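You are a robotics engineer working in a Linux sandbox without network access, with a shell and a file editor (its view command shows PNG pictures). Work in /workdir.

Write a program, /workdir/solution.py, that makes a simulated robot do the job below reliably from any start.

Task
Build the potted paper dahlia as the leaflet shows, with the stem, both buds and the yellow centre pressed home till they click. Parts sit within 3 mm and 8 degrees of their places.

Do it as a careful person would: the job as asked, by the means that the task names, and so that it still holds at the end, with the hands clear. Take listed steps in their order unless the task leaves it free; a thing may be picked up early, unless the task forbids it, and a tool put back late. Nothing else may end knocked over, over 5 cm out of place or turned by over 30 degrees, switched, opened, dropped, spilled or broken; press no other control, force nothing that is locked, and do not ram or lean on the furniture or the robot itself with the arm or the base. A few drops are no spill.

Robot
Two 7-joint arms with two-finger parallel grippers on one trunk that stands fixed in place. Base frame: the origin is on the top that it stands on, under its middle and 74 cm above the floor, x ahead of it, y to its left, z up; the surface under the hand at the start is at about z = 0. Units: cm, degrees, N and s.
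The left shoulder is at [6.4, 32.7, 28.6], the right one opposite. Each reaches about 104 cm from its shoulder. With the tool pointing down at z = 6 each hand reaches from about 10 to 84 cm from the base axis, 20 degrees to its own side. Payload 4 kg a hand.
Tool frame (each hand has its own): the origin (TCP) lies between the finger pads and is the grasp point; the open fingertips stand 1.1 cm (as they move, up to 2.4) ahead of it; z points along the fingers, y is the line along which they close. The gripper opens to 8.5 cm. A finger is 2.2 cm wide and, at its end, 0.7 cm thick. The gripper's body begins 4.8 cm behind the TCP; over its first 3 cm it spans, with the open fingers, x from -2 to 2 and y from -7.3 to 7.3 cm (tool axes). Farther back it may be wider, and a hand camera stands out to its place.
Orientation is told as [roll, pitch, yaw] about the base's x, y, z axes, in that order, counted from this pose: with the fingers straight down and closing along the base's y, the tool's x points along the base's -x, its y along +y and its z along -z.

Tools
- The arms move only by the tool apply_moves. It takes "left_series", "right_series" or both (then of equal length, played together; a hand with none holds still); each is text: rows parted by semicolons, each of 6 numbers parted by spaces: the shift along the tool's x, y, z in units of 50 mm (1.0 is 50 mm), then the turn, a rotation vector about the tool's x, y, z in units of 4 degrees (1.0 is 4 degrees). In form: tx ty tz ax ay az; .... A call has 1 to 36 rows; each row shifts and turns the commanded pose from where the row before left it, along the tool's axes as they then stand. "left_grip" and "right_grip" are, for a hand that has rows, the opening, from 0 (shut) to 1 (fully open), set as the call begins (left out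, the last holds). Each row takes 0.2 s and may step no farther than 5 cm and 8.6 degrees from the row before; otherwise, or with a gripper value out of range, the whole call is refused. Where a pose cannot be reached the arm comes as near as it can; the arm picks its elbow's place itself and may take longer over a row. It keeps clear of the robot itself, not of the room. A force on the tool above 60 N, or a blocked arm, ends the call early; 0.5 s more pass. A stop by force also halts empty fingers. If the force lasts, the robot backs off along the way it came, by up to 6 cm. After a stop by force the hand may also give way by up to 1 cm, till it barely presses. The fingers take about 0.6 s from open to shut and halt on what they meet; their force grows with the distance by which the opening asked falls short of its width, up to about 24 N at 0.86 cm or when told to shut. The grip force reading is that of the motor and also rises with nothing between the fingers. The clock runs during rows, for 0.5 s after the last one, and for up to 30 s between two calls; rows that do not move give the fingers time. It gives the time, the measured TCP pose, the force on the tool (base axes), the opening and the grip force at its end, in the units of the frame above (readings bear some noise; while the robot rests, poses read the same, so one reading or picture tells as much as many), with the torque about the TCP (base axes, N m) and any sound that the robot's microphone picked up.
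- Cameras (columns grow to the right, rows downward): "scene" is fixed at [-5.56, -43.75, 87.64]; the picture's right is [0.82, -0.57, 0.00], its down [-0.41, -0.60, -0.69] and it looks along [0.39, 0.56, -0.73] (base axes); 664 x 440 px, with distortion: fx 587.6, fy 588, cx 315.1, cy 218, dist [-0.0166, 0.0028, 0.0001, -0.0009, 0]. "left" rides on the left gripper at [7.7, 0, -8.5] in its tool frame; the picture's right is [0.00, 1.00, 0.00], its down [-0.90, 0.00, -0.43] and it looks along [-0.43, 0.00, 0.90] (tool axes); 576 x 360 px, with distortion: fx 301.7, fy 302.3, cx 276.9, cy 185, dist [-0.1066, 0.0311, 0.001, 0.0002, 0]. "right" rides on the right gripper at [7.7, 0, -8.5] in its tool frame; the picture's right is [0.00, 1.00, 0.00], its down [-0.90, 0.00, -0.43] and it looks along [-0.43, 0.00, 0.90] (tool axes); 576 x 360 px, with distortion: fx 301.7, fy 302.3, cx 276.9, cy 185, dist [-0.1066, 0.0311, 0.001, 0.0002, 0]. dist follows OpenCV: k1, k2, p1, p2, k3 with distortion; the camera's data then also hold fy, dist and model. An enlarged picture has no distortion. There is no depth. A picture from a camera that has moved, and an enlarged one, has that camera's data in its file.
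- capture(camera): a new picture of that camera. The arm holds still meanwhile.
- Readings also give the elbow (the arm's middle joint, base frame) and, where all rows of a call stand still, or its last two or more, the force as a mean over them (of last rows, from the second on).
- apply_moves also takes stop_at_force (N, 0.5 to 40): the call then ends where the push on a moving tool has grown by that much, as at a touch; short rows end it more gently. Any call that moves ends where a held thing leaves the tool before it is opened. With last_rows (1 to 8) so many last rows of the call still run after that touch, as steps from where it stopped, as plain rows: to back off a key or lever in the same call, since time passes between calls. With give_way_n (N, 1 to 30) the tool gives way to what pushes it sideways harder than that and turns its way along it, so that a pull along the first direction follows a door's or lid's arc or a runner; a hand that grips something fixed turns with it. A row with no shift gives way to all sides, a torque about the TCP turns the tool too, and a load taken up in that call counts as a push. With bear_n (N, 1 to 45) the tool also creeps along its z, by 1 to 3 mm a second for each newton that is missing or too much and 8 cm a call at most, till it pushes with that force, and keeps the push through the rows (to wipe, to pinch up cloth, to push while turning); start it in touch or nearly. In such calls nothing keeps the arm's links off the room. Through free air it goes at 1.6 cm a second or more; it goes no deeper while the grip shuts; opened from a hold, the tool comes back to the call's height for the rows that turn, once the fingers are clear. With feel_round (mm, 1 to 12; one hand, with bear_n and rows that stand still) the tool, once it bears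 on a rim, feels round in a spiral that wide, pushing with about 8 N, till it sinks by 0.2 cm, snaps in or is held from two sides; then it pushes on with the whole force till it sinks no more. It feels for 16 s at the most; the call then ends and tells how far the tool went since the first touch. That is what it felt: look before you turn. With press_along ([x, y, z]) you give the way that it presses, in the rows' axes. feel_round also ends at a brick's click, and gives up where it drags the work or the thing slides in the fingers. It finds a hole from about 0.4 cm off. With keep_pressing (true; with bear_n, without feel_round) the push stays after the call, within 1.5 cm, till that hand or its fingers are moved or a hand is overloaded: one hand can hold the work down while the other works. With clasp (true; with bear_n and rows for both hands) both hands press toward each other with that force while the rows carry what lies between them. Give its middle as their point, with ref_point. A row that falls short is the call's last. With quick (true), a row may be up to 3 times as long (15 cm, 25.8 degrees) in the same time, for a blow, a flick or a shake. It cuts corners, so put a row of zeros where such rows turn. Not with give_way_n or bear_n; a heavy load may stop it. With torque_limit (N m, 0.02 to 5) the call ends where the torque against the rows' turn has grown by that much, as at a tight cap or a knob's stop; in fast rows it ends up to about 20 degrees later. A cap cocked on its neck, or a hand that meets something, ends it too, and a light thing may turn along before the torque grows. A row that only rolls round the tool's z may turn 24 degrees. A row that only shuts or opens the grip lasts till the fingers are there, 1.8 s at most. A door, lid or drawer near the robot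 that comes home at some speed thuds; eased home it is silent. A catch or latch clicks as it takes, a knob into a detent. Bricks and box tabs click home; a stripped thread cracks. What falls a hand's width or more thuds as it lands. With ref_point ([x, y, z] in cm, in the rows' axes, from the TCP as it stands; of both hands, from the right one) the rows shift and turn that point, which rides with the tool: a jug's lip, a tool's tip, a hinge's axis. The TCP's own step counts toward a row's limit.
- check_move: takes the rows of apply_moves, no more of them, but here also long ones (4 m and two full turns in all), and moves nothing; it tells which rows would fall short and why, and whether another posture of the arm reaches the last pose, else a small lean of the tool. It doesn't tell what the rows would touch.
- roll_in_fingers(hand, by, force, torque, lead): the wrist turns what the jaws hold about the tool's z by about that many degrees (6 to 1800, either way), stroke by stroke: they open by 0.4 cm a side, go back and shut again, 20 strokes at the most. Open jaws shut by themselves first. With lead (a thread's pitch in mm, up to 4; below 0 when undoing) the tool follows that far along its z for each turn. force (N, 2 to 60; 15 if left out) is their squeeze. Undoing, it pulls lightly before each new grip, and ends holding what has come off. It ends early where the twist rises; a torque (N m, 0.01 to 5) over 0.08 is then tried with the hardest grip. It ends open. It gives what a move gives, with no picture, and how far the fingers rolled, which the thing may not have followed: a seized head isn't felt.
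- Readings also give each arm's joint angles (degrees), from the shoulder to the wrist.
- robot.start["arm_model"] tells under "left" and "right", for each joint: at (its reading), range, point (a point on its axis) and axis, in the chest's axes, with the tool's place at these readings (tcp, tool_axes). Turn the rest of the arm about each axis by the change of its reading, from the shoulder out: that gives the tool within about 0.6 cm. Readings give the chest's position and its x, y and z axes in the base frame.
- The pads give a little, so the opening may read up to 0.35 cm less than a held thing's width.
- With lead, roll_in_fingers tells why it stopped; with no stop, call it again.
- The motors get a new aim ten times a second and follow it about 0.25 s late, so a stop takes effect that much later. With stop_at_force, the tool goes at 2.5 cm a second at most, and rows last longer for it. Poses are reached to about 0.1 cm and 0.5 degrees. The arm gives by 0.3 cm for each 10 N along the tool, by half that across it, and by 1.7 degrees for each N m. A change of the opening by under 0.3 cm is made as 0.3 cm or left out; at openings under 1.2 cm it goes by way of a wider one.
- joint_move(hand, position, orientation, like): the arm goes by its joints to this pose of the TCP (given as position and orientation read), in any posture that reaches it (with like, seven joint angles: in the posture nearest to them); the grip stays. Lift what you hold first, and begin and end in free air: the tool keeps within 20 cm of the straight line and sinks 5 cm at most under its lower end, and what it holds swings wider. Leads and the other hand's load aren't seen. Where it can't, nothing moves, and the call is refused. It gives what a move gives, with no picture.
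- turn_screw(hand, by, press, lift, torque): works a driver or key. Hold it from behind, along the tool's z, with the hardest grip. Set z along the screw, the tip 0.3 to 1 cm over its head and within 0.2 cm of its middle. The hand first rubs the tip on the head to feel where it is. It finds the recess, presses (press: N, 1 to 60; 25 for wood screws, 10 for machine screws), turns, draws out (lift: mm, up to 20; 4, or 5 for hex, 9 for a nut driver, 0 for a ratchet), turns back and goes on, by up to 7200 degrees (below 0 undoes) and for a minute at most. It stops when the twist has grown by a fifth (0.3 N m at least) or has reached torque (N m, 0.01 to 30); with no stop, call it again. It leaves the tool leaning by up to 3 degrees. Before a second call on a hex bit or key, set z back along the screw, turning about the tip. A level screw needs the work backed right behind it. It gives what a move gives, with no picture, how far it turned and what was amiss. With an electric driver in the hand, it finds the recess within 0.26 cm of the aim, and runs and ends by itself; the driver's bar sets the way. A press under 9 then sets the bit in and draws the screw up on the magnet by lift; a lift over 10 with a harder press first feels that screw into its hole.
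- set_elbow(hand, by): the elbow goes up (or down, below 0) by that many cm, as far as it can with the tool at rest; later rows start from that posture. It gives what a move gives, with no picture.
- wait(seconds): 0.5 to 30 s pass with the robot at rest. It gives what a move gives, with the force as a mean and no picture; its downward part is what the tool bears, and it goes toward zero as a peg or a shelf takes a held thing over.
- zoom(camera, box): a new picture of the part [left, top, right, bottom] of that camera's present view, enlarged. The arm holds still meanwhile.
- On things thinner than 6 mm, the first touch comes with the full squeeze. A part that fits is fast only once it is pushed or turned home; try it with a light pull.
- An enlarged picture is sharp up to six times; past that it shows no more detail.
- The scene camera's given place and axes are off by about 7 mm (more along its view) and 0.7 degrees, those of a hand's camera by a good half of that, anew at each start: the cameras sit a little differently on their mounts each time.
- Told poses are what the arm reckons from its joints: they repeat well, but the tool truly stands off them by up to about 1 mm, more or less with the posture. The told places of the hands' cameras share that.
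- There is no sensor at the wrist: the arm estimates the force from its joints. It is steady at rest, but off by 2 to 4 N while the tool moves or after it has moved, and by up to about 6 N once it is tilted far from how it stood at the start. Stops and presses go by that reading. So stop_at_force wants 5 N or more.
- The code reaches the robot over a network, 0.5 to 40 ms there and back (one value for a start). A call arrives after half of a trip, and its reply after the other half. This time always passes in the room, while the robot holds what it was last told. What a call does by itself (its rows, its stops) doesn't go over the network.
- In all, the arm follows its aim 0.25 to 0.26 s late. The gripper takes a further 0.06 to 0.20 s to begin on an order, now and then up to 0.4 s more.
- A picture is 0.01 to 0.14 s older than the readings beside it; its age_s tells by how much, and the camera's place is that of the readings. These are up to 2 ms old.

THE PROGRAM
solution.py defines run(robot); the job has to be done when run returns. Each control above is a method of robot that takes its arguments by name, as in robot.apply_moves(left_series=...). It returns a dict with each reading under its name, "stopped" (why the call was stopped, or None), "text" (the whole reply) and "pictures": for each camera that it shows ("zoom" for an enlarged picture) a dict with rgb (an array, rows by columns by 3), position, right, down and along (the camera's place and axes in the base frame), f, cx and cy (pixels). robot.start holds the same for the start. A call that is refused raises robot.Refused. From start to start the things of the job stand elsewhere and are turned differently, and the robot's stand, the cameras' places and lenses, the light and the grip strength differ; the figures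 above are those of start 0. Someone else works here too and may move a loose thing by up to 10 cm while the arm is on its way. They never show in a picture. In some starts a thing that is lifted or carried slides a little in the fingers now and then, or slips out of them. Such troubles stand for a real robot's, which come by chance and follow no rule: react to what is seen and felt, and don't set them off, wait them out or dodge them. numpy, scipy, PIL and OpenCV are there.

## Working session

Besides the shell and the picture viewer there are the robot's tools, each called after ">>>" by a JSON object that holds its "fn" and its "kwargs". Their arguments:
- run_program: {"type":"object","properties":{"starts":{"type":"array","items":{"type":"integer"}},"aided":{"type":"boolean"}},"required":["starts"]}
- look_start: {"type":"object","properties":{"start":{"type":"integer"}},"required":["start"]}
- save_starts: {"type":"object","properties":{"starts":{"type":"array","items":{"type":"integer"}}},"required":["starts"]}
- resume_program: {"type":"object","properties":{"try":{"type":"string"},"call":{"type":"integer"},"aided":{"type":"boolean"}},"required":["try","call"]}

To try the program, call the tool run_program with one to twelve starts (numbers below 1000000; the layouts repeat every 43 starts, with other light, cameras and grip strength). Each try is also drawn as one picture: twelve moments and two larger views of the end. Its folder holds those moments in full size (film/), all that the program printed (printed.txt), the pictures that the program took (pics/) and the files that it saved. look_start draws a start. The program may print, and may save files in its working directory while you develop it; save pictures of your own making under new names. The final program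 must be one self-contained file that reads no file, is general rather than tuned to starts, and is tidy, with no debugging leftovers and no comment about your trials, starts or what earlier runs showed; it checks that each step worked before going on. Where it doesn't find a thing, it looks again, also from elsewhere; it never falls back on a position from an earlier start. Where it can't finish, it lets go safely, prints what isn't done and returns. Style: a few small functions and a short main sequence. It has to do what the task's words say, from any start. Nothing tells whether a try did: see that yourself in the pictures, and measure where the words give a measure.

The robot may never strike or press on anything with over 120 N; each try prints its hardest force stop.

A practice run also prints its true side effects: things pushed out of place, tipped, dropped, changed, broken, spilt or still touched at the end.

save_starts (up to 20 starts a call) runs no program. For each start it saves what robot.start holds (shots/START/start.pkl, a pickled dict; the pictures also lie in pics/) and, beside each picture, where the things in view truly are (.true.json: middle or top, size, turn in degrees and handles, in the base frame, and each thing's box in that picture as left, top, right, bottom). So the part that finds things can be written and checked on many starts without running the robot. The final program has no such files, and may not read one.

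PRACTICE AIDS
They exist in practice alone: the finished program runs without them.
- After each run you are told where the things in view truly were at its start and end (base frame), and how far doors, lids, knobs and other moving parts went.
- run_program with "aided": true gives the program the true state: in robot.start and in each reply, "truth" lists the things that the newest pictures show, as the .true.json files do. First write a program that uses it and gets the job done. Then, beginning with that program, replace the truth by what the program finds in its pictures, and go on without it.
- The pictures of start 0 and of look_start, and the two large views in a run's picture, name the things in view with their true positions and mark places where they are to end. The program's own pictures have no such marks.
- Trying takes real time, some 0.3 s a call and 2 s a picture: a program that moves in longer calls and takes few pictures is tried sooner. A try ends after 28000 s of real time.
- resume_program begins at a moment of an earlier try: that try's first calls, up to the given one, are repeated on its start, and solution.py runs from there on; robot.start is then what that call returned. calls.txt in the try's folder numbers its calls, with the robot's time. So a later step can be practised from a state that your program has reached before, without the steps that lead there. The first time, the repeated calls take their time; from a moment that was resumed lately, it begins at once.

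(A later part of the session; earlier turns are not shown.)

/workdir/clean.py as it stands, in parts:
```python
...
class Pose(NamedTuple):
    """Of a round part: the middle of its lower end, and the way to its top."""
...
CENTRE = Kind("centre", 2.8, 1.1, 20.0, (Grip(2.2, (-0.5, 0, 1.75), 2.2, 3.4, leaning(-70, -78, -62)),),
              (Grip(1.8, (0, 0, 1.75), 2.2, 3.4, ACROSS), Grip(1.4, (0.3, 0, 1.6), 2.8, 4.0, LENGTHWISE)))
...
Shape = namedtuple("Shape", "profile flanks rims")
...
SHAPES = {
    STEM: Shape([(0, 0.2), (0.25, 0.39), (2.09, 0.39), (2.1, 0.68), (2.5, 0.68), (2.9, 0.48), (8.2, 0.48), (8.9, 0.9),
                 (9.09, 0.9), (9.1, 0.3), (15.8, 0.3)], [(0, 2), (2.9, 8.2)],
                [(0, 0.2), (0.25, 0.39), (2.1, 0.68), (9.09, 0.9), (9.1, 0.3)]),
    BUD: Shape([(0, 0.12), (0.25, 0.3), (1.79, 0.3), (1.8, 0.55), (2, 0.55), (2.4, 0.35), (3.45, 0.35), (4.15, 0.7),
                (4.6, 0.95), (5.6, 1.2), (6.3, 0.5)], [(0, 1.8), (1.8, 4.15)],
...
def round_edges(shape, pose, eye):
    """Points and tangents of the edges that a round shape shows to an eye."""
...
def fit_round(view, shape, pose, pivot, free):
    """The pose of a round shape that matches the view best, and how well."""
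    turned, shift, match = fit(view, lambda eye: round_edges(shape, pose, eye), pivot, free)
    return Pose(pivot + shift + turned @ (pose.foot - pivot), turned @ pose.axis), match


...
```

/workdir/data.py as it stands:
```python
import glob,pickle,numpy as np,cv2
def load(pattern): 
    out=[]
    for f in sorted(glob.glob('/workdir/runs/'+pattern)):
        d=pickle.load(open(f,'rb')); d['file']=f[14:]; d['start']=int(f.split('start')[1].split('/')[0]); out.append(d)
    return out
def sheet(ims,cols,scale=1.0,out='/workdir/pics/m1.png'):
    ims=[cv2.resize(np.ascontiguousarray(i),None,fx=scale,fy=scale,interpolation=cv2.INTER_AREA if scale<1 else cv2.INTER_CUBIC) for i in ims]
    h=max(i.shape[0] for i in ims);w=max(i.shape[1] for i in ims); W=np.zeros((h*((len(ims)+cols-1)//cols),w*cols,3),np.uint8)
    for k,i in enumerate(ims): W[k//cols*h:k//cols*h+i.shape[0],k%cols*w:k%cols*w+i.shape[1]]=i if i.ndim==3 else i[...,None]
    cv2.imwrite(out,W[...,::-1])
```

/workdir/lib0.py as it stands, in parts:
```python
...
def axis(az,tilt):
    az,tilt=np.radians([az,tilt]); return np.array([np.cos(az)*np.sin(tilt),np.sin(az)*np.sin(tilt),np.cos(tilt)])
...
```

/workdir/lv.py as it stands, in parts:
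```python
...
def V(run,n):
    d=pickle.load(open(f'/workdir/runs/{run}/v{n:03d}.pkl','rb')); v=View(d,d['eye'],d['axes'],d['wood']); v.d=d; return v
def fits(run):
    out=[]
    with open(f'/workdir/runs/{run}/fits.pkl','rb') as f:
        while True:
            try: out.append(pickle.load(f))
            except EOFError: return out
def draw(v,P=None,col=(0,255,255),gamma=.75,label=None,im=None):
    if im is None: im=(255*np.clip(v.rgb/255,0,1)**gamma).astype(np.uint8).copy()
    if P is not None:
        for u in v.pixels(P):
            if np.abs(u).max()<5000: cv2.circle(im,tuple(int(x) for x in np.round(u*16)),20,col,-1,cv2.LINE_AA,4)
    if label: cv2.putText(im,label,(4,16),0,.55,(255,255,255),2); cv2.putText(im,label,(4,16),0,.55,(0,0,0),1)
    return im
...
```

```bash
cd /workdir && cat src/c_hand.py src/f_bench.py dbg.py x10.py
```

```text
# ---------------------------------------------------------------- a hand and its camera

TOOL_DOWN = np.diag([-1.0, 1.0, -1.0])
FULL_GAP = 8.5
STILL = np.zeros((1, 6))
PICTURE, LENS_MIDDLE, LENS_FOCUS = np.array([576, 360]), np.array([277, 185]), 302


class Hand:
    """One arm. It keeps the pose that it was last told, since rows count from there."""

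    def __init__(self, robot, side):
        self.robot, self.side, self.name = robot, side, "left" if side > 0 else "right"
        self.reply, self.parked = robot.start, False
        self.aim = self.pose()
        self.strength, self.mount, self.wood = None, CAMERA, None
        self.load, self.clicked = None, False

    def read(self, what):
        return np.array(self.reply[f"{self.name}_{what}"])

    def pose(self):
        told = Rotation.from_euler("xyz", self.read("orientation"), degrees=True)
        return self.read("position"), told.as_matrix() @ TOOL_DOWN

    def note(self, reply):
        """Takes in the reply to a move; false if the move was stopped."""
        self.reply, self.parked = reply, False
        self.clicked |= "snap" in reply.get("heard", "")
        if reply["stopped"]:
            self.aim = self.pose()
            if "left the tool" in reply["stopped"] and self.load:
                kind, self.load = self.load.kind, None
                raise Trouble(f"the {kind.name} slipped out of the fingers")
        return not reply["stopped"]

    def play(self, rows, gap=None, **how):
        if gap is not None:
            how[f"{self.name}_grip"] = gap / FULL_GAP
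        how[f"{self.name}_series"] = "; ".join(" ".join(f"{v:.5f}" for v in row) for row in rows)
        return self.note(self.robot.apply_moves(**how))

    def follow(self, path, axes, step, **how):
        """Goes straight through the places of a path while turning to `axes`; false if it was stopped."""
        position, turned = self.aim
        rows = []
        for place in np.atleast_2d(path):
            spin = Rotation.from_matrix(turned.T @ axes).as_rotvec(degrees=True)
            count = int(max(np.linalg.norm(place - position) / step, np.linalg.norm(spin) / 6)) + 1
            for i in range(count):
                now = turned @ Rotation.from_rotvec(spin * i / count, degrees=True).as_matrix()
                rows.append(np.r_[now.T @ (place - position) / 5, spin / 4] / count)
            position, turned = place, axes
        self.aim = position, axes
        return all(self.play(rows[i:i + 36], **how) for i in range(0, len(rows), 36))

    def move(self, path, axes=None, step=3.5, **how):
        """Follows a path through free air."""
        done = self.follow(path, self.aim[1] if axes is None else axes, step, **how)
        position, axes = self.pose()
        if not done or np.linalg.norm(position - self.aim[0]) > 0.6 or min(np.diag(axes.T @ self.aim[1])) < 0.999:
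            self.aim = position, axes
            raise Trouble(f"the {self.name} arm did not get where it was to go")

    def touch(self, goal, step=0.15):
        """Goes slowly to a place unless it meets something first; gives how far short of it it stands."""
        self.follow(goal, self.aim[1], step, stop_at_force=6)
        return np.linalg.norm(self.read("position") - goal)

    def press(self, force, rows=10, **how):
        """Bears straight down and then eases off."""
        down = (self.aim[1].T @ -UP).tolist()
        self.play(STILL.repeat(rows, 0), bear_n=force, press_along=down, **how)
        self.play(STILL.repeat(6, 0), bear_n=1, press_along=down)
        self.aim = self.pose()

    def grip(self, gap):
        self.play(STILL, gap)
        return self.read("finger_gap")

    def squeeze(self, width):
        """Shuts the fingers on a thing of about this width, firmly but no harder than paper bears."""
        self.grip(width + 0.3)
        for asked in width - 8 / self.strength - np.array([0.26, 0.59]):
            gap = self.grip(asked)
            if self.read("finger_force") > 5:
                break
        return gap

    def rise(self):
        """Goes up to cruising height, or nearly."""
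        position, axes = self.aim
        path = ways_down(self.side, position[None], axes[None], UP, CRUISE)[0, 3::-1]
        if position[2] < CRUISE - 1:
            self.follow(path if position[2] < CRUISE - 11 else np.r_[path[-1, :2], CRUISE], axes, 3.5)
        if np.linalg.norm(self.read("position") - self.aim[0]) > 0.6:
            self.aim = self.pose()
        if self.aim[0][2] < CRUISE - 8:
            raise Trouble(f"the {self.name} arm can't rise")

    def travel(self, position, axes, joints=None, splits=3):
        """Goes by the joints to a pose at cruising height; in stages if the whole way is refused."""
        if joints is None:
            postures = arm_postures(self.side, position, axes, SWIVELS)[0]
            margin = np.minimum(postures - JOINT_LOW, JOINT_HIGH - postures).min(-1)
            joints = postures[(np.minimum(margin, 20) - np.abs(SWIVELS) / 10).argmax()]
        told = Rotation.from_matrix(axes @ TOOL_DOWN).as_euler("xyz", degrees=True)
        try:
            reply = self.robot.joint_move(hand=self.name, position=position.tolist(), orientation=told.tolist(),
                                          like=joints.tolist())
        except self.robot.Refused as refusal:
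            if not splits:
                raise Trouble(f"the {self.name} arm is stuck: {refusal}")
            stages = (self.read("joint angles") + joints) / 2 + np.outer(np.arange(-30, 31, 3), np.eye(7)[1])
            stage = min(stages, key=lambda stage: abs(tool_at(self.side, stage)[0][2] - CRUISE - 4))
            self.travel(*tool_at(self.side, stage), stage, splits - 1)
            return self.travel(position, axes, joints, splits - 1)
        self.aim = position, axes
        if not self.note(reply):
            raise Trouble(f"the {self.name} arm was stopped on its way")

    def approach(self, visit, gap=None):
        """Goes to 10 cm from the end of a visit."""
        self.rise()
        self.travel(visit.path[0], visit.axes, visit.joints)
        self.move(visit.path[1:4], gap=gap)

    def park(self):
        if not self.parked:
            self.rise()
            self.travel(PARK * (1, self.side, 1), turn(UP, 90 * self.side) @ TOOL_DOWN)
            self.parked = True

    def zoom(self, box):
        return self.robot.zoom(camera=self.name, box=[int(v) for v in box])["pictures"]["zoom"]

    def look(self, points=None, margin=0):
        """A view of all that the camera sees, or an enlarged one of some points and a margin round them."""
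        position, axes = self.pose()
        eye, frame = position + axes @ self.mount[0], axes @ self.mount[1]
        middle = half = PICTURE / 2
        if points is not None:
            ahead = (np.atleast_2d(points) - eye) @ frame
            slopes = ahead[:, :2] / ahead[:, 2:]
            pixels = LENS_MIDDLE + LENS_FOCUS * slopes / (1 + 0.1 * (slopes ** 2).sum(1, keepdims=True))
            reach = np.ptp(pixels, axis=0) / 2 + LENS_FOCUS * margin / ahead[:, 2].mean()
            half = half * np.clip((reach / half).max(), 1 / 6, 1)
            middle = np.clip((pixels.min(0) + pixels.max(0)) / 2, half, PICTURE - half)
        return View(self.zoom(np.r_[middle - half, middle + half]), eye, frame, self.wood)

    def calibrate(self):
        """Above the table: learns how hard the fingers shut, how the camera sits and how it shows the wood."""
        self.grip(0)
        self.strength = self.read("finger_force")
        self.grip(FULL_GAP)
        self.mount = fit_camera(View(self.zoom((80, 130, 480, 360)), *CAMERA, None))
        view = self.look()
        pixels = view.pixels(TABLE[(abs(TABLE[:, 0] - 32) < 20) & (abs(TABLE[:, 1]) < 55)])
        self.wood = np.median(view.sample(view.tints, pixels[view.shows(pixels)]), 0)


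# ---------------------------------------------------------------- keeping track of the table

# Places to look from: the hand's side, x, y towards that side, and the way its camera faces. The first four see it all.
LOOKOUTS = [(side, x, y, yaw) for group in ([(34, 8, 90), (34, 40, 90)], [(34, 36, -90), (40, 16, 180), (22, 20, 0)],
                                            [(42, 50, 180), (22, 50, 0), (48, 12, 90), (20, 22, 90)])
            for side in (1, -1) for x, y, yaw in group]
GOOD_MATCH = 0.28
SPINS = {CENTRE: range(0, 360, 40), STEM: (0, 180)}  # their colours don't tell which way these lie


@dataclass(eq=False)
class Part:
    kind: Kind
    pose: Pose


def outline(kind, pose):
    """Two points between which a part's fitted edges lie."""
    return pose.at([1.3, 1.3] if kind in RINGS else [0, min(kind.length, 11)])


def measure(hand, kind, guess, slack, spins=(0,), rise=0.04):
    """The pose of a part that rests within about `slack` of a guess, from an enlarged picture; and how well it fits."""
    if kind in RINGS and guess.axis[2] < 0.99999:  # it has fallen
        face = other_end(kind, guess) if guess.axis[2] > 0 else guess
        face, match = fit_face(hand.look(face.foot, 1.4 + 3 * slack), face, 1.5 * slack, 14 * slack)
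        return other_end(kind, face) if guess.axis[2] > 0 else face, match
    ends = outline(kind, guess)
    view, middle = hand.look(ends, 1.4 + 2 * slack), ends.mean(0)
    free = freedoms([slack * X, slack * Y, rise * UP], [30 * slack * UP])
    guesses = [Pose(middle + spin @ (guess.foot - middle), spin @ guess.axis) for spin in turn(UP, spins)]
    return max((fit_round(view, SHAPES[kind], pose, middle, free) for pose in guesses), key=lambda found: found[1])


class Bench:
    """The two hands, and what is known of the things on the table."""

    def __init__(self, robot):
        self.hands = {side: Hand(robot, side) for side in (1, -1)}
        self.done = 0               # so many parts are built in
        self.loose = []             # the other parts, as far as they have been seen
        self.pot = self.row = None  # the pot's middle, and the direction of its row of sockets
        self.pot_seen = False       # since stock was last taken
        self.sockets = {1, -1}      # the side sockets that are free
        self.leaflet, self.block = [], []
        self.suspects = set()       # the rings that may have fallen
        self.tried = Counter()      # how often each hand has tried each grasp for the part in turn

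    def seats(self, kind):
        return [Pose(self.pot + SOCKET_PITCH * n * self.row + kind.seat * UP, UP)
                for n in (self.sockets if kind is BUD else [0])]

    def posts(self, done, without=None):
        """The obstacles as they stand once so many parts are built in."""
        posts = self.leaflet + self.block
        for part in self.loose:
            if part is not without and part.kind in ORDER[done:]:
                posts += part_posts(part.kind, part.pose)
        if self.pot is not None:
            posts += part_posts(POT, Pose(self.pot, UP))
            for kind in set(ORDER[:done]):
                places = [n for n in (1, -1) if done > 2 or n not in self.sockets] if kind is BUD else [0]
                for n in places:
                    posts += part_posts(kind, Pose(self.pot + SOCKET_PITCH * n * self.row + kind.seat * UP, UP))
        return posts

    def posts_at_seat(self, kind, done, without=None):
        """The same, less the flower for the parts that go on top of it."""
        return [post for post in self.posts(done, without) if kind in (STEM, BUD) or post[3] < 5]

    def lacks(self, kind):
        if kind is POT:
            return not self.pot_seen
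        known = self.loose + [hand.load for hand in self.hands.values() if hand.load]
        return sum(part.kind is kind for part in known) < ORDER[self.done:].count(kind)

    def use(self, side):
        """A hand at cruising height, with the other one out of its way."""
        self.hands[-side].park()
        self.hands[side].rise()
        return self.hands[side]

    def scan(self, hand):
        """Looks, from where a hand is, for all that is missing."""
        view = hand.look()
        for kind in MARKS:
            for guess in sightings(view, kind, kind in self.suspects) if self.lacks(kind) else ():
                room = clearance(guess.at(np.array([1.0])), 0, ROBOT_POSTS + self.posts(self.done))[0]
                if self.lacks(kind) and (room > 0.3 or kind in (POT, STEM, *self.suspects)):
                    self.examine(hand, view, kind, guess)
        return view

    def examine(self, hand, view, kind, guess):
        """Takes note of a thing if a closer look bears out that it is of this kind."""
        if kind is POT:
            middle, row, match = fit_pot(hand.look(guess.at(POT.length), 7), guess.foot, 0.4, np.arange(0, 180, 20))
            self.pot_seen = match > GOOD_MATCH
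            if self.pot_seen and (self.pot is None or np.linalg.norm(middle - self.pot) > 1):
                self.pot, self.row = middle, row if self.row is None or row @ self.row > 0 else -row
            return
        if kind in self.suspects:
            pose, match = fit_fallen_ring(hand.look(guess.at(1.5), 3.4), kind, guess.at(1.5))
            match *= np.linalg.norm((pose.foot - self.pot)[:2]) > 1  # else it sits on the dowel
        else:
            pose, match = measure(hand, kind, guess, 0.5, SPINS.get(kind, [0]) if guess.lies() else [0])
        if match > GOOD_MATCH:
            self.loose.append(Part(kind, pose))
            if kind is STEM and not pose.lies():
                self.block = block_posts(pose.foot, fit_block(view, pose.foot))

    def look_from(self, side, x, y, yaw):
        hand = self.use(side)
        hand.travel(np.array([x, y * side, 42.0]), turn(UP, yaw * side) @ TOOL_DOWN)
        if hand.wood is None:
            hand.calibrate()
        elif hand.read("finger_gap") < FULL_GAP - 0.2:
            hand.grip(FULL_GAP)
        return self.scan(hand)

    def survey(self):
        """Takes stock of the whole table."""
        for hand in sorted(self.hands.values(), key=lambda hand: -hand.side * hand.aim[0][1]):
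            hand.park()
        self.loose, self.pot_seen = [], False
        views = [self.look_from(*lookout) for lookout in LOOKOUTS[:4]]
        self.leaflet = find_leaflet(views) or self.leaflet

    def find(self, kind):
        """Looks from one place after another till no thing of this kind is missing."""
        for side, *lookout in LOOKOUTS:
            if self.lacks(kind) and not self.hands[side].load:
                self.look_from(side, *lookout)
        if self.lacks(kind):
            self.suspects |= {kind} & set(RINGS)
            raise Trouble(f"the {kind.name} is nowhere to be seen")




# ================= development logging =================
import pickle as _pk, functools as _ft, time as _tm, traceback as _tb
_S=dict(n=0,truth={},ctx=[],t=0,calls=0,views=[])
_NAMES={'dahlia stem':STEM,'dahlia bud':BUD,'leaf ring':LEAF,'large petal ring':LARGE,'medium petal ring':MEDIUM,'small petal ring':SMALL,'dahlia centre':CENTRE,'plaster-filled pot':POT}
def _log(*a):
    with open('log.txt','a') as f: print(f"[{_S['calls']:3d} {_S['t']:4.0f}]",*a,file=f)
def angle(a,b): return np.degrees(np.arccos(np.clip(a@b,-1,1)))
def _r(v,n=2): return '('+' '.join(f'{x:.{n}f}' for x in np.atleast_1d(v))+')'
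class _Spy:
    def __init__(s,r): s._r=r; s.start=r.start; s.Refused=r.Refused
    def __getattr__(s,name):
        def f(**k):
            try: d=getattr(s._r,name)(**k)
            except s._r.Refused as e: _S['calls']+=1; _log('REFUSED',name,str(e)[:60],*([k['hand'],_r(k['position'],0),_r(k['like'],0)] if 'like' in k else [])); raise
            _S['calls']+=1; _S['t']=d.get('time_s',_S['t'])
            if 'pictures' in d and d['pictures']: _S['truth']=d.get('truth') or []
            h='left' if any(x.startswith('left') for x in k) or k.get('hand')=='left' else 'right'
            if name not in('zoom','wait') and (d['stopped'] or d.get('heard') or 'bear_n' in k and k['bear_n']>1 ):
                _log('   ',h,{a:b for a,b in k.items() if a in('bear_n','feel_round','stop_at_force')},_r(d[h+'_position']),'F',_r(d[h+'_wrist_force'],0),'gap',d[h+'_finger_gap'],'heard',d.get('heard'),'|',str(d['stopped']).replace('the force on the tool changed by as much as was asked','FORCE').split(';')[0][:90],*[f'{a}={b}' for a,b in d.items() if 'felt' in a or 'feel' in a])
            if name in('zoom','wait') and d.get('heard'): _log('    heard in',name,d['heard'])
            return d
        return f
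_look=Hand.look
def _look2(self,points=None,margin=0):
    v=_look(self,points,margin); _S['n']+=1; v.n=_S['n']; v.truth=_S['truth']; v.tool=self.pose()
    _pk.dump(dict(rgb=v.rgb.astype(np.uint8),f=v.focus,cx=v.middle[0],cy=v.middle[1],eye=v.eye,axes=v.axes,wood=v.wood,truth=v.truth,pose=v.tool,hand=self.name,ctx=list(_S['ctx']),load=self.load and (self.load.kind.name,*self.load.held)),open(f'v{v.n:03d}.pkl','wb'))
    return v
Hand.look=_look2
def _true(name,near):
    T=[t for t in _S['truth'] if _NAMES.get(t['name']) is name]
    return min(T,key=lambda t:np.linalg.norm(t['centre']-near)) if T else None
_fr=fit_round
def fit_round(view,shape,pose,pivot,free):
    p,q=_fr(view,shape,pose,pivot,free)
    with open('fits.pkl','ab') as f: _pk.dump(dict(views=[view.n],shape=tuple(shape),guess=tuple(pose),pivot=pivot,free=free,pose=tuple(p),match=q,ctx=list(_S['ctx'])),f)
    if _S.get('fit',(0,))[0]!=view.n or q>_S['fit'][2]: _S['fit']=(view.n,p,q)
    return p,q
_fc=fit_camera
def fit_camera(v):
    r=_fc(v); _S['n']+=1
    _pk.dump(dict(rgb=v.rgb.astype(np.uint8),f=v.focus,cx=v.middle[0],cy=v.middle[1],eye=v.eye,axes=v.axes,wood=None,ctx=['cal'],mount=r),open(f"v{_S['n']:03d}.pkl",'wb')); return r
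_sq=Hand.squeeze
def _sq2(s,w):
    g=_sq(s,w); _log('   squeezed gap',g,'force',s.read('finger_force')); return g
Hand.squeeze=_sq2
def _cmp(kind,p):
    c=p.at(kind.length/2); t=_true(kind,c)
    return f"mid {_r(c)} tilt {angle(p.axis,UP):.0f} az {np.degrees(np.arctan2(-p.axis[1],-p.axis[0])):.0f}"+(f" ERR {_r(c-t['centre'])} tilt {t['tilt']} yaw {t['yaw']}" if t else '')
def _wrap(name,after=None,before=None):
    f=globals()[name]
    def g(*a,**k):
        _S['ctx'].append(name)
        try:
            if before: before(*a,**k)
            r=f(*a,**k)
            if after: after(r,*a,**k)
            return r
        except Trouble as e:
            if not getattr(e,'seen',0): _log('TROUBLE',name,e); e.seen=1
            if name=='build_in': _pk.dump(dict(done=a[0].done,loose=[(p.kind.name,*p.pose) for p in a[0].loose],pot=a[0].pot,row=a[0].row,sockets=a[0].sockets,leaflet=a[0].leaflet,block=a[0].block),open(f"bench{_S['calls']}.pkl",'wb'))
            raise
        finally: _S['ctx'].pop()
    globals()[name]=g
_wrap('measure',lambda r,h,k,g,s,*a,**kw:_log(f"measure v{_S['n']}",h.name,k.name,s,f'q {r[1]:.2f}',_cmp(k,r[0])))
def _cg(r,h):
    k,held=h.load.kind,h.load.held; P,A=h.pose(); c=P+A@held.at(k.length/2); t=_true(k,c)
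    _log(f"grip v{_S['n']}",k.name,f"q {_S['fit'][2]:.2f}",'F',h.read('finger_force'),'gap',h.read('finger_gap'),'at',_r(held.at(h.load.grasp.grip.hold)),'lean',_r([np.degrees(np.arctan2(-held.axis[0],-held.axis[2])),np.degrees(np.arcsin(held.axis[1]))],1),f"tilt {angle(A@held.axis,UP):.0f}",*(['TRUE',_r((t['centre']-P)@A),'tilt',t['tilt'],'err',_r((c-t['centre'])@A)] if t else []))
_wrap('check_grip',_cg)
def _ss(r,b,h,seat,mouth):
    t=_true(POT,seat.foot) if h.load.kind is STEM else _true(STEM,seat.foot) if h.load.kind is not BUD else None
    _log(f"seat v{_S['n']}",f"q {_S['fit'][2]:.2f}",_r(r.foot),'moved',_r(r.foot-seat.foot),'ERR '+_r((r.foot-t['centre'])[:2])+f" tilt {t['tilt']}" if t else '')
_wrap('sight_seat',_ss)
_wrap('take',before=lambda b,p,g:_log('TAKE',p.kind.name,g.visit.side,f'cost {g.cost:.1f} width {g.grip.width} lean {np.degrees(np.arctan2(-g.held.axis[0],-g.held.axis[2])):.0f}',_r(g.visit.path[-1],1)))
_wrap('carry',lambda r,*a,**k:_log(f'carried cost {r[1].cost:.1f}',_r(r[1].path[-1],1)))
_wrap('enter',lambda r,*a:_log('entered',_r(a[1].read('position')+a[1].pose()[1]@a[1].load.held.foot-r.foot)))
_wrap('fit_pot',lambda r,*a:_log(f"pot v{_S['n']}",_r(r[0]),_r(r[1]),f'q {r[2]:.2f}'))
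_wrap('put_down',before=lambda b,h,s,v:_log('PUT DOWN',h.load.kind.name,_r(s.foot,1)))
_wrap('finish_in_place',lambda r,*a:_log('IN PLACE',r))
for _n in ('build_in','clear_hands','make_room'): _wrap(_n)
_run=run
def run(robot):
    t0=_tm.time()
    try: _run(_Spy(robot))
    except Exception: _log(_tb.format_exc()); raise
    finally: _log('END real',round(_tm.time()-t0),'cpu',round(_tm.process_time()),'pictures',_S['n'])

_wrap('fit_fallen_ring',lambda r,v,k,s:_log(f"fallen v{v.n}",k.name,f'q {r[1]:.2f}',_cmp(k,r[0])))
_gr=Hand.grip
def _gr2(s,gap):
    g=_gr(s,gap)
    if gap==0 and s.wood is not None and g>.01 or gap==0 and 'take' in _S['ctx']: _log('   shut gap',g,'force',s.read('finger_force'),'at',_r(s.read('position')),'F',_r(s.read('wrist_force'),0))
    return g
Hand.grip=_gr2
_drop={}; _rng=None
_enter=enter
def drop_it(hand,seat):
    kind=hand.load.kind
    mode=_rng.choice(3,p=[.4,.45,.15]); d=turn(UP,_rng.uniform(0,360))@X
    position,axes=tool_pose(hand.aim[1],hand.load.held,seat); position=position+(DOWEL_TOP-kind.seat)*UP
    off,h=[(_rng.uniform(0.2,2.5),_rng.uniform(2.5,10)),(_rng.uniform(2.5,12),_rng.uniform(3,6)),(_rng.uniform(4,18),14)][mode]
    hand.move(position+max(h,6)*UP,axes)
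    hand.follow(position+h*UP+off*d,axes,3.5)
    hand.load=None
    hand.follow(hand.aim[0]+d*(0 if mode==0 else _rng.choice([-5,5]))+.01*UP,axes,1.7,gap=hand.read('finger_gap')+.6); hand.aim=hand.pose()
    _log('EXP dropped',kind.name,f'off {off:.1f} h {h:.1f}')
def enter(bench,hand,seat):
    kind=hand.load.kind
    if _drop.get(kind):
        _drop[kind]-=1; drop_it(hand,seat)
        raise Trouble('dropped on purpose')
    return _enter(bench,hand,seat)
def _run(robot):
    global _rng
    _rng=np.random.default_rng(int(abs(robot.start['right_position'][0]*100+robot.start['left_position'][0]*1000))+SEED)
    _drop.update({LEAF:_rng.random()<.5,LARGE:_rng.random()<.6,MEDIUM:1,SMALL:_rng.random()<.6}); _drop.update({k:int(v) for k,v in _drop.items()})
    bench=Bench(robot)
    for kind in ORDER[:7]:
        ok=persist(bench,kind); _log('EXP RESULT',kind.name,ok)
        if not ok: break
    withdraw(bench)
SEED=0
```

```bash
cd /workdir && cat lv.py ed.py tr.py sq.sh t11.py t33.py; ls runs | tail -30
```

```text
"""live-run helpers"""
import pickle,glob,sys,numpy as np,cv2
from data import sheet
from clean import *
import clean as c
NAMES={'dahlia stem':STEM,'dahlia bud':BUD,'leaf ring':LEAF,'large petal ring':LARGE,'medium petal ring':MEDIUM,'small petal ring':SMALL,'dahlia centre':CENTRE,'plaster-filled pot':POT}
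KINDS={k.name:k for k in NAMES.values()}
def V(run,n):
    d=pickle.load(open(f'/workdir/runs/{run}/v{n:03d}.pkl','rb')); v=View(d,d['eye'],d['axes'],d['wood']); v.d=d; return v
def fits(run):
    out=[]
    with open(f'/workdir/runs/{run}/fits.pkl','rb') as f:
        while True:
            try: out.append(pickle.load(f))
            except EOFError: return out
def draw(v,P=None,col=(0,255,255),gamma=.75,label=None,im=None):
    if im is None: im=(255*np.clip(v.rgb/255,0,1)**gamma).astype(np.uint8).copy()
    if P is not None:
        for u in v.pixels(P):
            if np.abs(u).max()<5000: cv2.circle(im,tuple(int(x) for x in np.round(u*16)),20,col,-1,cv2.LINE_AA,4)
    if label: cv2.putText(im,label,(4,16),0,.55,(255,255,255),2); cv2.putText(im,label,(4,16),0,.55,(0,0,0),1)
    return im
def show(items,cols=3,scale=.75):
    ims=[]
    for run,n in items:
        v=V(run,n); F=[f for f in fits(run) if n in f['views']]; P=None
        if F: f=max(F,key=lambda f:f['match']); P=round_edges(Shape(*f['shape']),Pose(*f['pose']),v.eye)[0]
        ims.append(draw(v,P,label=f'{run[4:]} v{n}'))
    sheet(ims,cols,scale)
if __name__=='__main__':
    it=[];run=None
    for a in sys.argv[1:]:
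        if 'start' in a: run=a
        else: it.append((run,int(a)))
    show(it)
def sub(f,a,b,n=1):
    f='src/'+f if not f.startswith(('dbg','t_')) else f
    s=open(f).read(); assert s.count(a)>=1,(f,a); open(f,'w').write(s.replace(a,b) if n==0 else s.replace(a,b,n))
def between(f,a,b,new):
    f='src/'+f if not f.startswith(('dbg','t_')) else f
    s=open(f).read(); i=s.index(a); j=s.index(b,i) if b else len(s); open(f,'w').write(s[:i]+new+s[j:])
import sys,re
# context before each trouble
run=sys.argv[1]; n=int(sys.argv[2]) if len(sys.argv)>2 else 6; mx=int(sys.argv[3]) if len(sys.argv)>3 else 99
L=[l.rstrip() for l in open(f'runs/{run}/log.txt')]
L=[l for l in L if not re.search(r'measure v\d+ \w+ [a-z ]+ 0\.5 ',l)]
keep=set(); k=0
for i,l in enumerate(L):
    if 'TROUBLE' in l and k<mx:
        k+=1; j=i
        while j>0 and 'TAKE' not in L[j] and i-j<n: j-=1
        keep|=set(range(j,i+1))
for i in sorted(keep):
    l=L[i].replace("stopped in row","row").replace(" heard None","").replace("'stop_at_force': 6","touch").replace(" hand)",")"); print(re.sub(r' +',' ',l)[:190])
#!/bin/bash
# compact log: sq.sh run from-pattern to-pattern
sed -n "/$2/,/${3:-END}/p" runs/$1/log.txt | grep -Ev "measure v[0-9]+ \w+ [a-z ]+ 0\.5 |pot v" | sed -e "s/stopped in row/row/; s/ heard None//; s/'stop_at_force': 6/touch/; s/ hand)/)/; s/  */ /g; s/| row [0-9]* ([a-z]*): FORCE//" | cut -c1-170
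from lv import *
np.set_printoptions(precision=1,suppress=True)
def load_bench(f):
    d=pickle.load(open(f,'rb')); b=Bench.__new__(Bench); b.__dict__.update(d); b.loose=[Part(KINDS[n],Pose(f,a)) for n,f,a in d['loose']]; b.tried=Counter(); b.hands={}; return b
if __name__=='__main__':
    b=load_bench('runs/028_start10/bench116.pkl'); print(b.pot,b.row,b.sockets)
    g=BUD.grips[0]
    for side in (1,-1):
      for l in (-76,-68,68):
        ax=leaning(l)[0]; v=plan_visit(side,BUD,g,Pose(g.at-g.hold*ax,ax),b.seats(BUD)[0],b.posts_at_seat(BUD,2))
        print(side,l,round(v.cost,1),v.path[0],v.path[-1],'z',v.axes[:,2],v.joints,'wrist',v.path[0]-WRIST*v.axes[:,2])
from t11 import *
import time
b=load_bench(sorted(glob.glob('runs/048_start3036/bench*.pkl'))[1]); print(b.pot,b.done,[(p.kind.name,p.pose.foot) for p in b.loose])
for kind in RINGS:
  for foot in ((40,3.6,3.2),(20,-10,3.2),(36,12,3.2)):
    part=Part(kind,Pose(np.array(foot),-UP)); t=time.time()
    b.done=ORDER.index(kind)
    print(kind.name,foot,'direct',plan_part(b,part,b.done).cost,end=' ')
    G=fresh_grasps(b,part,(BY_STUB,),b.done); print('grasps',len(G),end=' ')
    for i,spot in enumerate(free_spots(b,part)):
        g=plan_transfer(kind,G,[spot],b.posts(b.done,part))
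        if np.isfinite(g.cost): print('spot',i,spot.foot,spot.axis,'cost',round(g.cost,1),'side',g.visit.side,'held',g.held.axis,end=' '); break
    print(f'{time.time()-t:.0f}s')
048_start3033
048_start3036
048_start3040
048_start3044
048_start3048
049_start0
049_start1
049_start12
049_start14
049_start18
049_start2
049_start22
049_start26
049_start30
049_start4
049_start6
049_start8
050_start0
050_start1
050_start12
050_start14
050_start18
050_start22
050_start26
050_start30
050_start34
050_start4
050_start6
050_start8
051_start3028
```

```bash
cd /workdir && cat > t35.py <<'E'
from lv import *
import re
def redo(run,n,side):
    v=V(run,n); F=[f for f in fits(run) if n in f['views']]
    out=[]
    for f in F:
        free=f['free'].copy(); free[4]*=side/np.linalg.norm(free[4])
        out.append(fit_round(v,Shape(*f['shape']),Pose(*f['guess']),f['pivot'],free))
    p,q=max(out,key=lambda o:o[1]); P,A=v.d['pose']
    return v,p,q,np.degrees(np.arcsin(p.axis@A[:,1])),np.degrees(np.arctan2(-(p.axis@A)[0],-(p.axis@A)[2]))
if __name__=='__main__':
    cases=[]
    for run in sorted(glob.glob('runs/04[128]_*')):
        run=run[5:]
        for l in open(f'runs/{run}/log.txt'):
            m=re.search(r'grip v(\d+) centre q (\S+)',l)
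            if m: cases.append((run,int(m[1]),float(m[2])))
    print(len(cases))
    ims=[]
    for run,n,q0 in cases:
        if q0<0.3 or n%4==0:
            r=[redo(run,n,s) for s in (0.8,5,9)]
            print(run,n,q0,*[f'| q {x[2]:.2f} side {x[3]:5.1f} lean {x[4]:.0f}' for x in r])
            if q0<0.24: v,p=r[2][:2]; ims.append(draw(v,round_edges(SHAPES[CENTRE],p,v.eye)[0],label=f'{run} {n}'))
    sheet(ims[:9],3,.75)
E
python t35.py
```

```text
71
041_start1032 80 0.43 | q 0.43 side   0.4 lean -77 | q 0.45 side   1.1 lean -75 | q 0.45 side   1.1 lean -75
041_start1052 88 0.42 | q 0.42 side  -0.3 lean -78 | q 0.42 side  -0.3 lean -78 | q 0.42 side  -0.3 lean -78
041_start1056 92 0.4 | q 0.40 side   0.2 lean -69 | q 0.40 side   0.2 lean -69 | q 0.40 side   0.2 lean -69
041_start1068 122 0.21 | q 0.21 side   1.6 lean -78 | q 0.33 side  18.0 lean -77 | q 0.33 side  18.1 lean -77
041_start1068 124 0.21 | q 0.21 side   1.4 lean -82 | q 0.33 side  16.5 lean -76 | q 0.34 side  18.0 lean -77
041_start1068 126 0.22 | q 0.22 side   1.4 lean -82 | q 0.35 side  18.0 lean -77 | q 0.35 side  18.1 lean -77
041_start1072 60 0.41 | q 0.41 side  -0.4 lean -70 | q 0.41 side  -0.5 lean -70 | q 0.41 side  -0.5 lean -70
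042_start2069 84 0.4 | q 0.40 side  -0.1 lean -68 | q 0.40 side  -0.1 lean -68 | q 0.40 side  -0.1 lean -68
042_start2073 84 0.42 | q 0.42 side   0.4 lean -71 | q 0.42 side   0.4 lean -70 | q 0.42 side   0.4 lean -71
042_start2081 84 0.42 | q 0.42 side  -0.2 lean -71 | q 0.42 side  -0.6 lean -71 | q 0.42 side  -0.5 lean -71
042_start2085 162 0.18 | q 0.19 side  -0.2 lean -63 | q 0.34 side -12.6 lean -68 | q 0.34 side -12.6 lean -68
042_start2085 164 0.19 | q 0.22 side  -2.4 lean -67 | q 0.35 side -13.8 lean -69 | q 0.35 side -13.9 lean -69
042_start2085 166 0.19 | q 0.22 side  -2.0 lean -72 | q 0.35 side -13.8 lean -69 | q 0.35 side -13.9 lean -69
042_start2089 88 0.44 | q 0.44 side   0.6 lean -78 | q 0.43 side   0.5 lean -78 | q 0.44 side   0.6 lean -78
042_start2097 128 0.21 | q 0.32 side   2.6 lean -76 | q 0.45 side   8.4 lean -76 | q 0.45 side   8.5 lean -77
042_start2097 130 0.17 | q 0.17 side   0.6 lean -75 | q 0.39 side  12.4 lean -76 | q 0.39 side  12.4 lean -76
042_start2097 132 0.18 | q 0.18 side   0.4 lean -70 | q 0.38 side  12.1 lean -76 | q 0.38 side  12.2 lean -76
042_start2103 88 0.41 | q 0.41 side   0.5 lean -69 | q 0.41 side   0.4 lean -69 | q 0.41 side   0.5 lean -69
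042_start2106 100 0.43 | q 0.43 side   0.2 lean -70 | q 0.43 side   0.3 lean -70 | q 0.43 side   0.3 lean -70
048_start3012 100 0.39 | q 0.39 side   1.2 lean -70 | q 0.39 side   1.4 lean -71 | q 0.39 side   1.4 lean -71
048_start3016 88 0.39 | q 0.39 side  -2.5 lean -70 | q 0.39 side  -2.5 lean -71 | q 0.39 side  -3.8 lean -69
048_start3020 96 0.43 | q 0.43 side   0.4 lean -69 | q 0.43 side   0.4 lean -69 | q 0.43 side   0.4 lean -69
048_start3024 95 0.17 | q 0.17 side   0.1 lean -73 | q 0.38 side -16.7 lean -73 | q 0.38 side -17.1 lean -74
048_start3028 100 0.42 | q 0.42 side  -0.2 lean -75 | q 0.42 side  -0.3 lean -76 | q 0.42 side  -0.3 lean -76
048_start3032 108 0.43 | q 0.43 side  -0.0 lean -77 | q 0.43 side  -0.0 lean -77 | q 0.43 side  -0.0 lean -77
048_start3033 100 0.45 | q 0.45 side  -0.3 lean -78 | q 0.45 side  -0.3 lean -77 | q 0.45 side  -0.4 lean -77
048_start3048 79 0.15 | q 0.15 side   0.1 lean -71 | q 0.28 side   6.9 lean -72 | q 0.35 side  17.2 lean -75
048_start3048 81 0.17 | q 0.17 side   0.5 lean -81 | q 0.34 side  16.2 lean -75 | q 0.34 side  16.5 lean -75
048_start3048 83 0.16 | q 0.16 side   1.0 lean -81 | q 0.27 side   7.8 lean -73 | q 0.35 side  16.1 lean -75
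```

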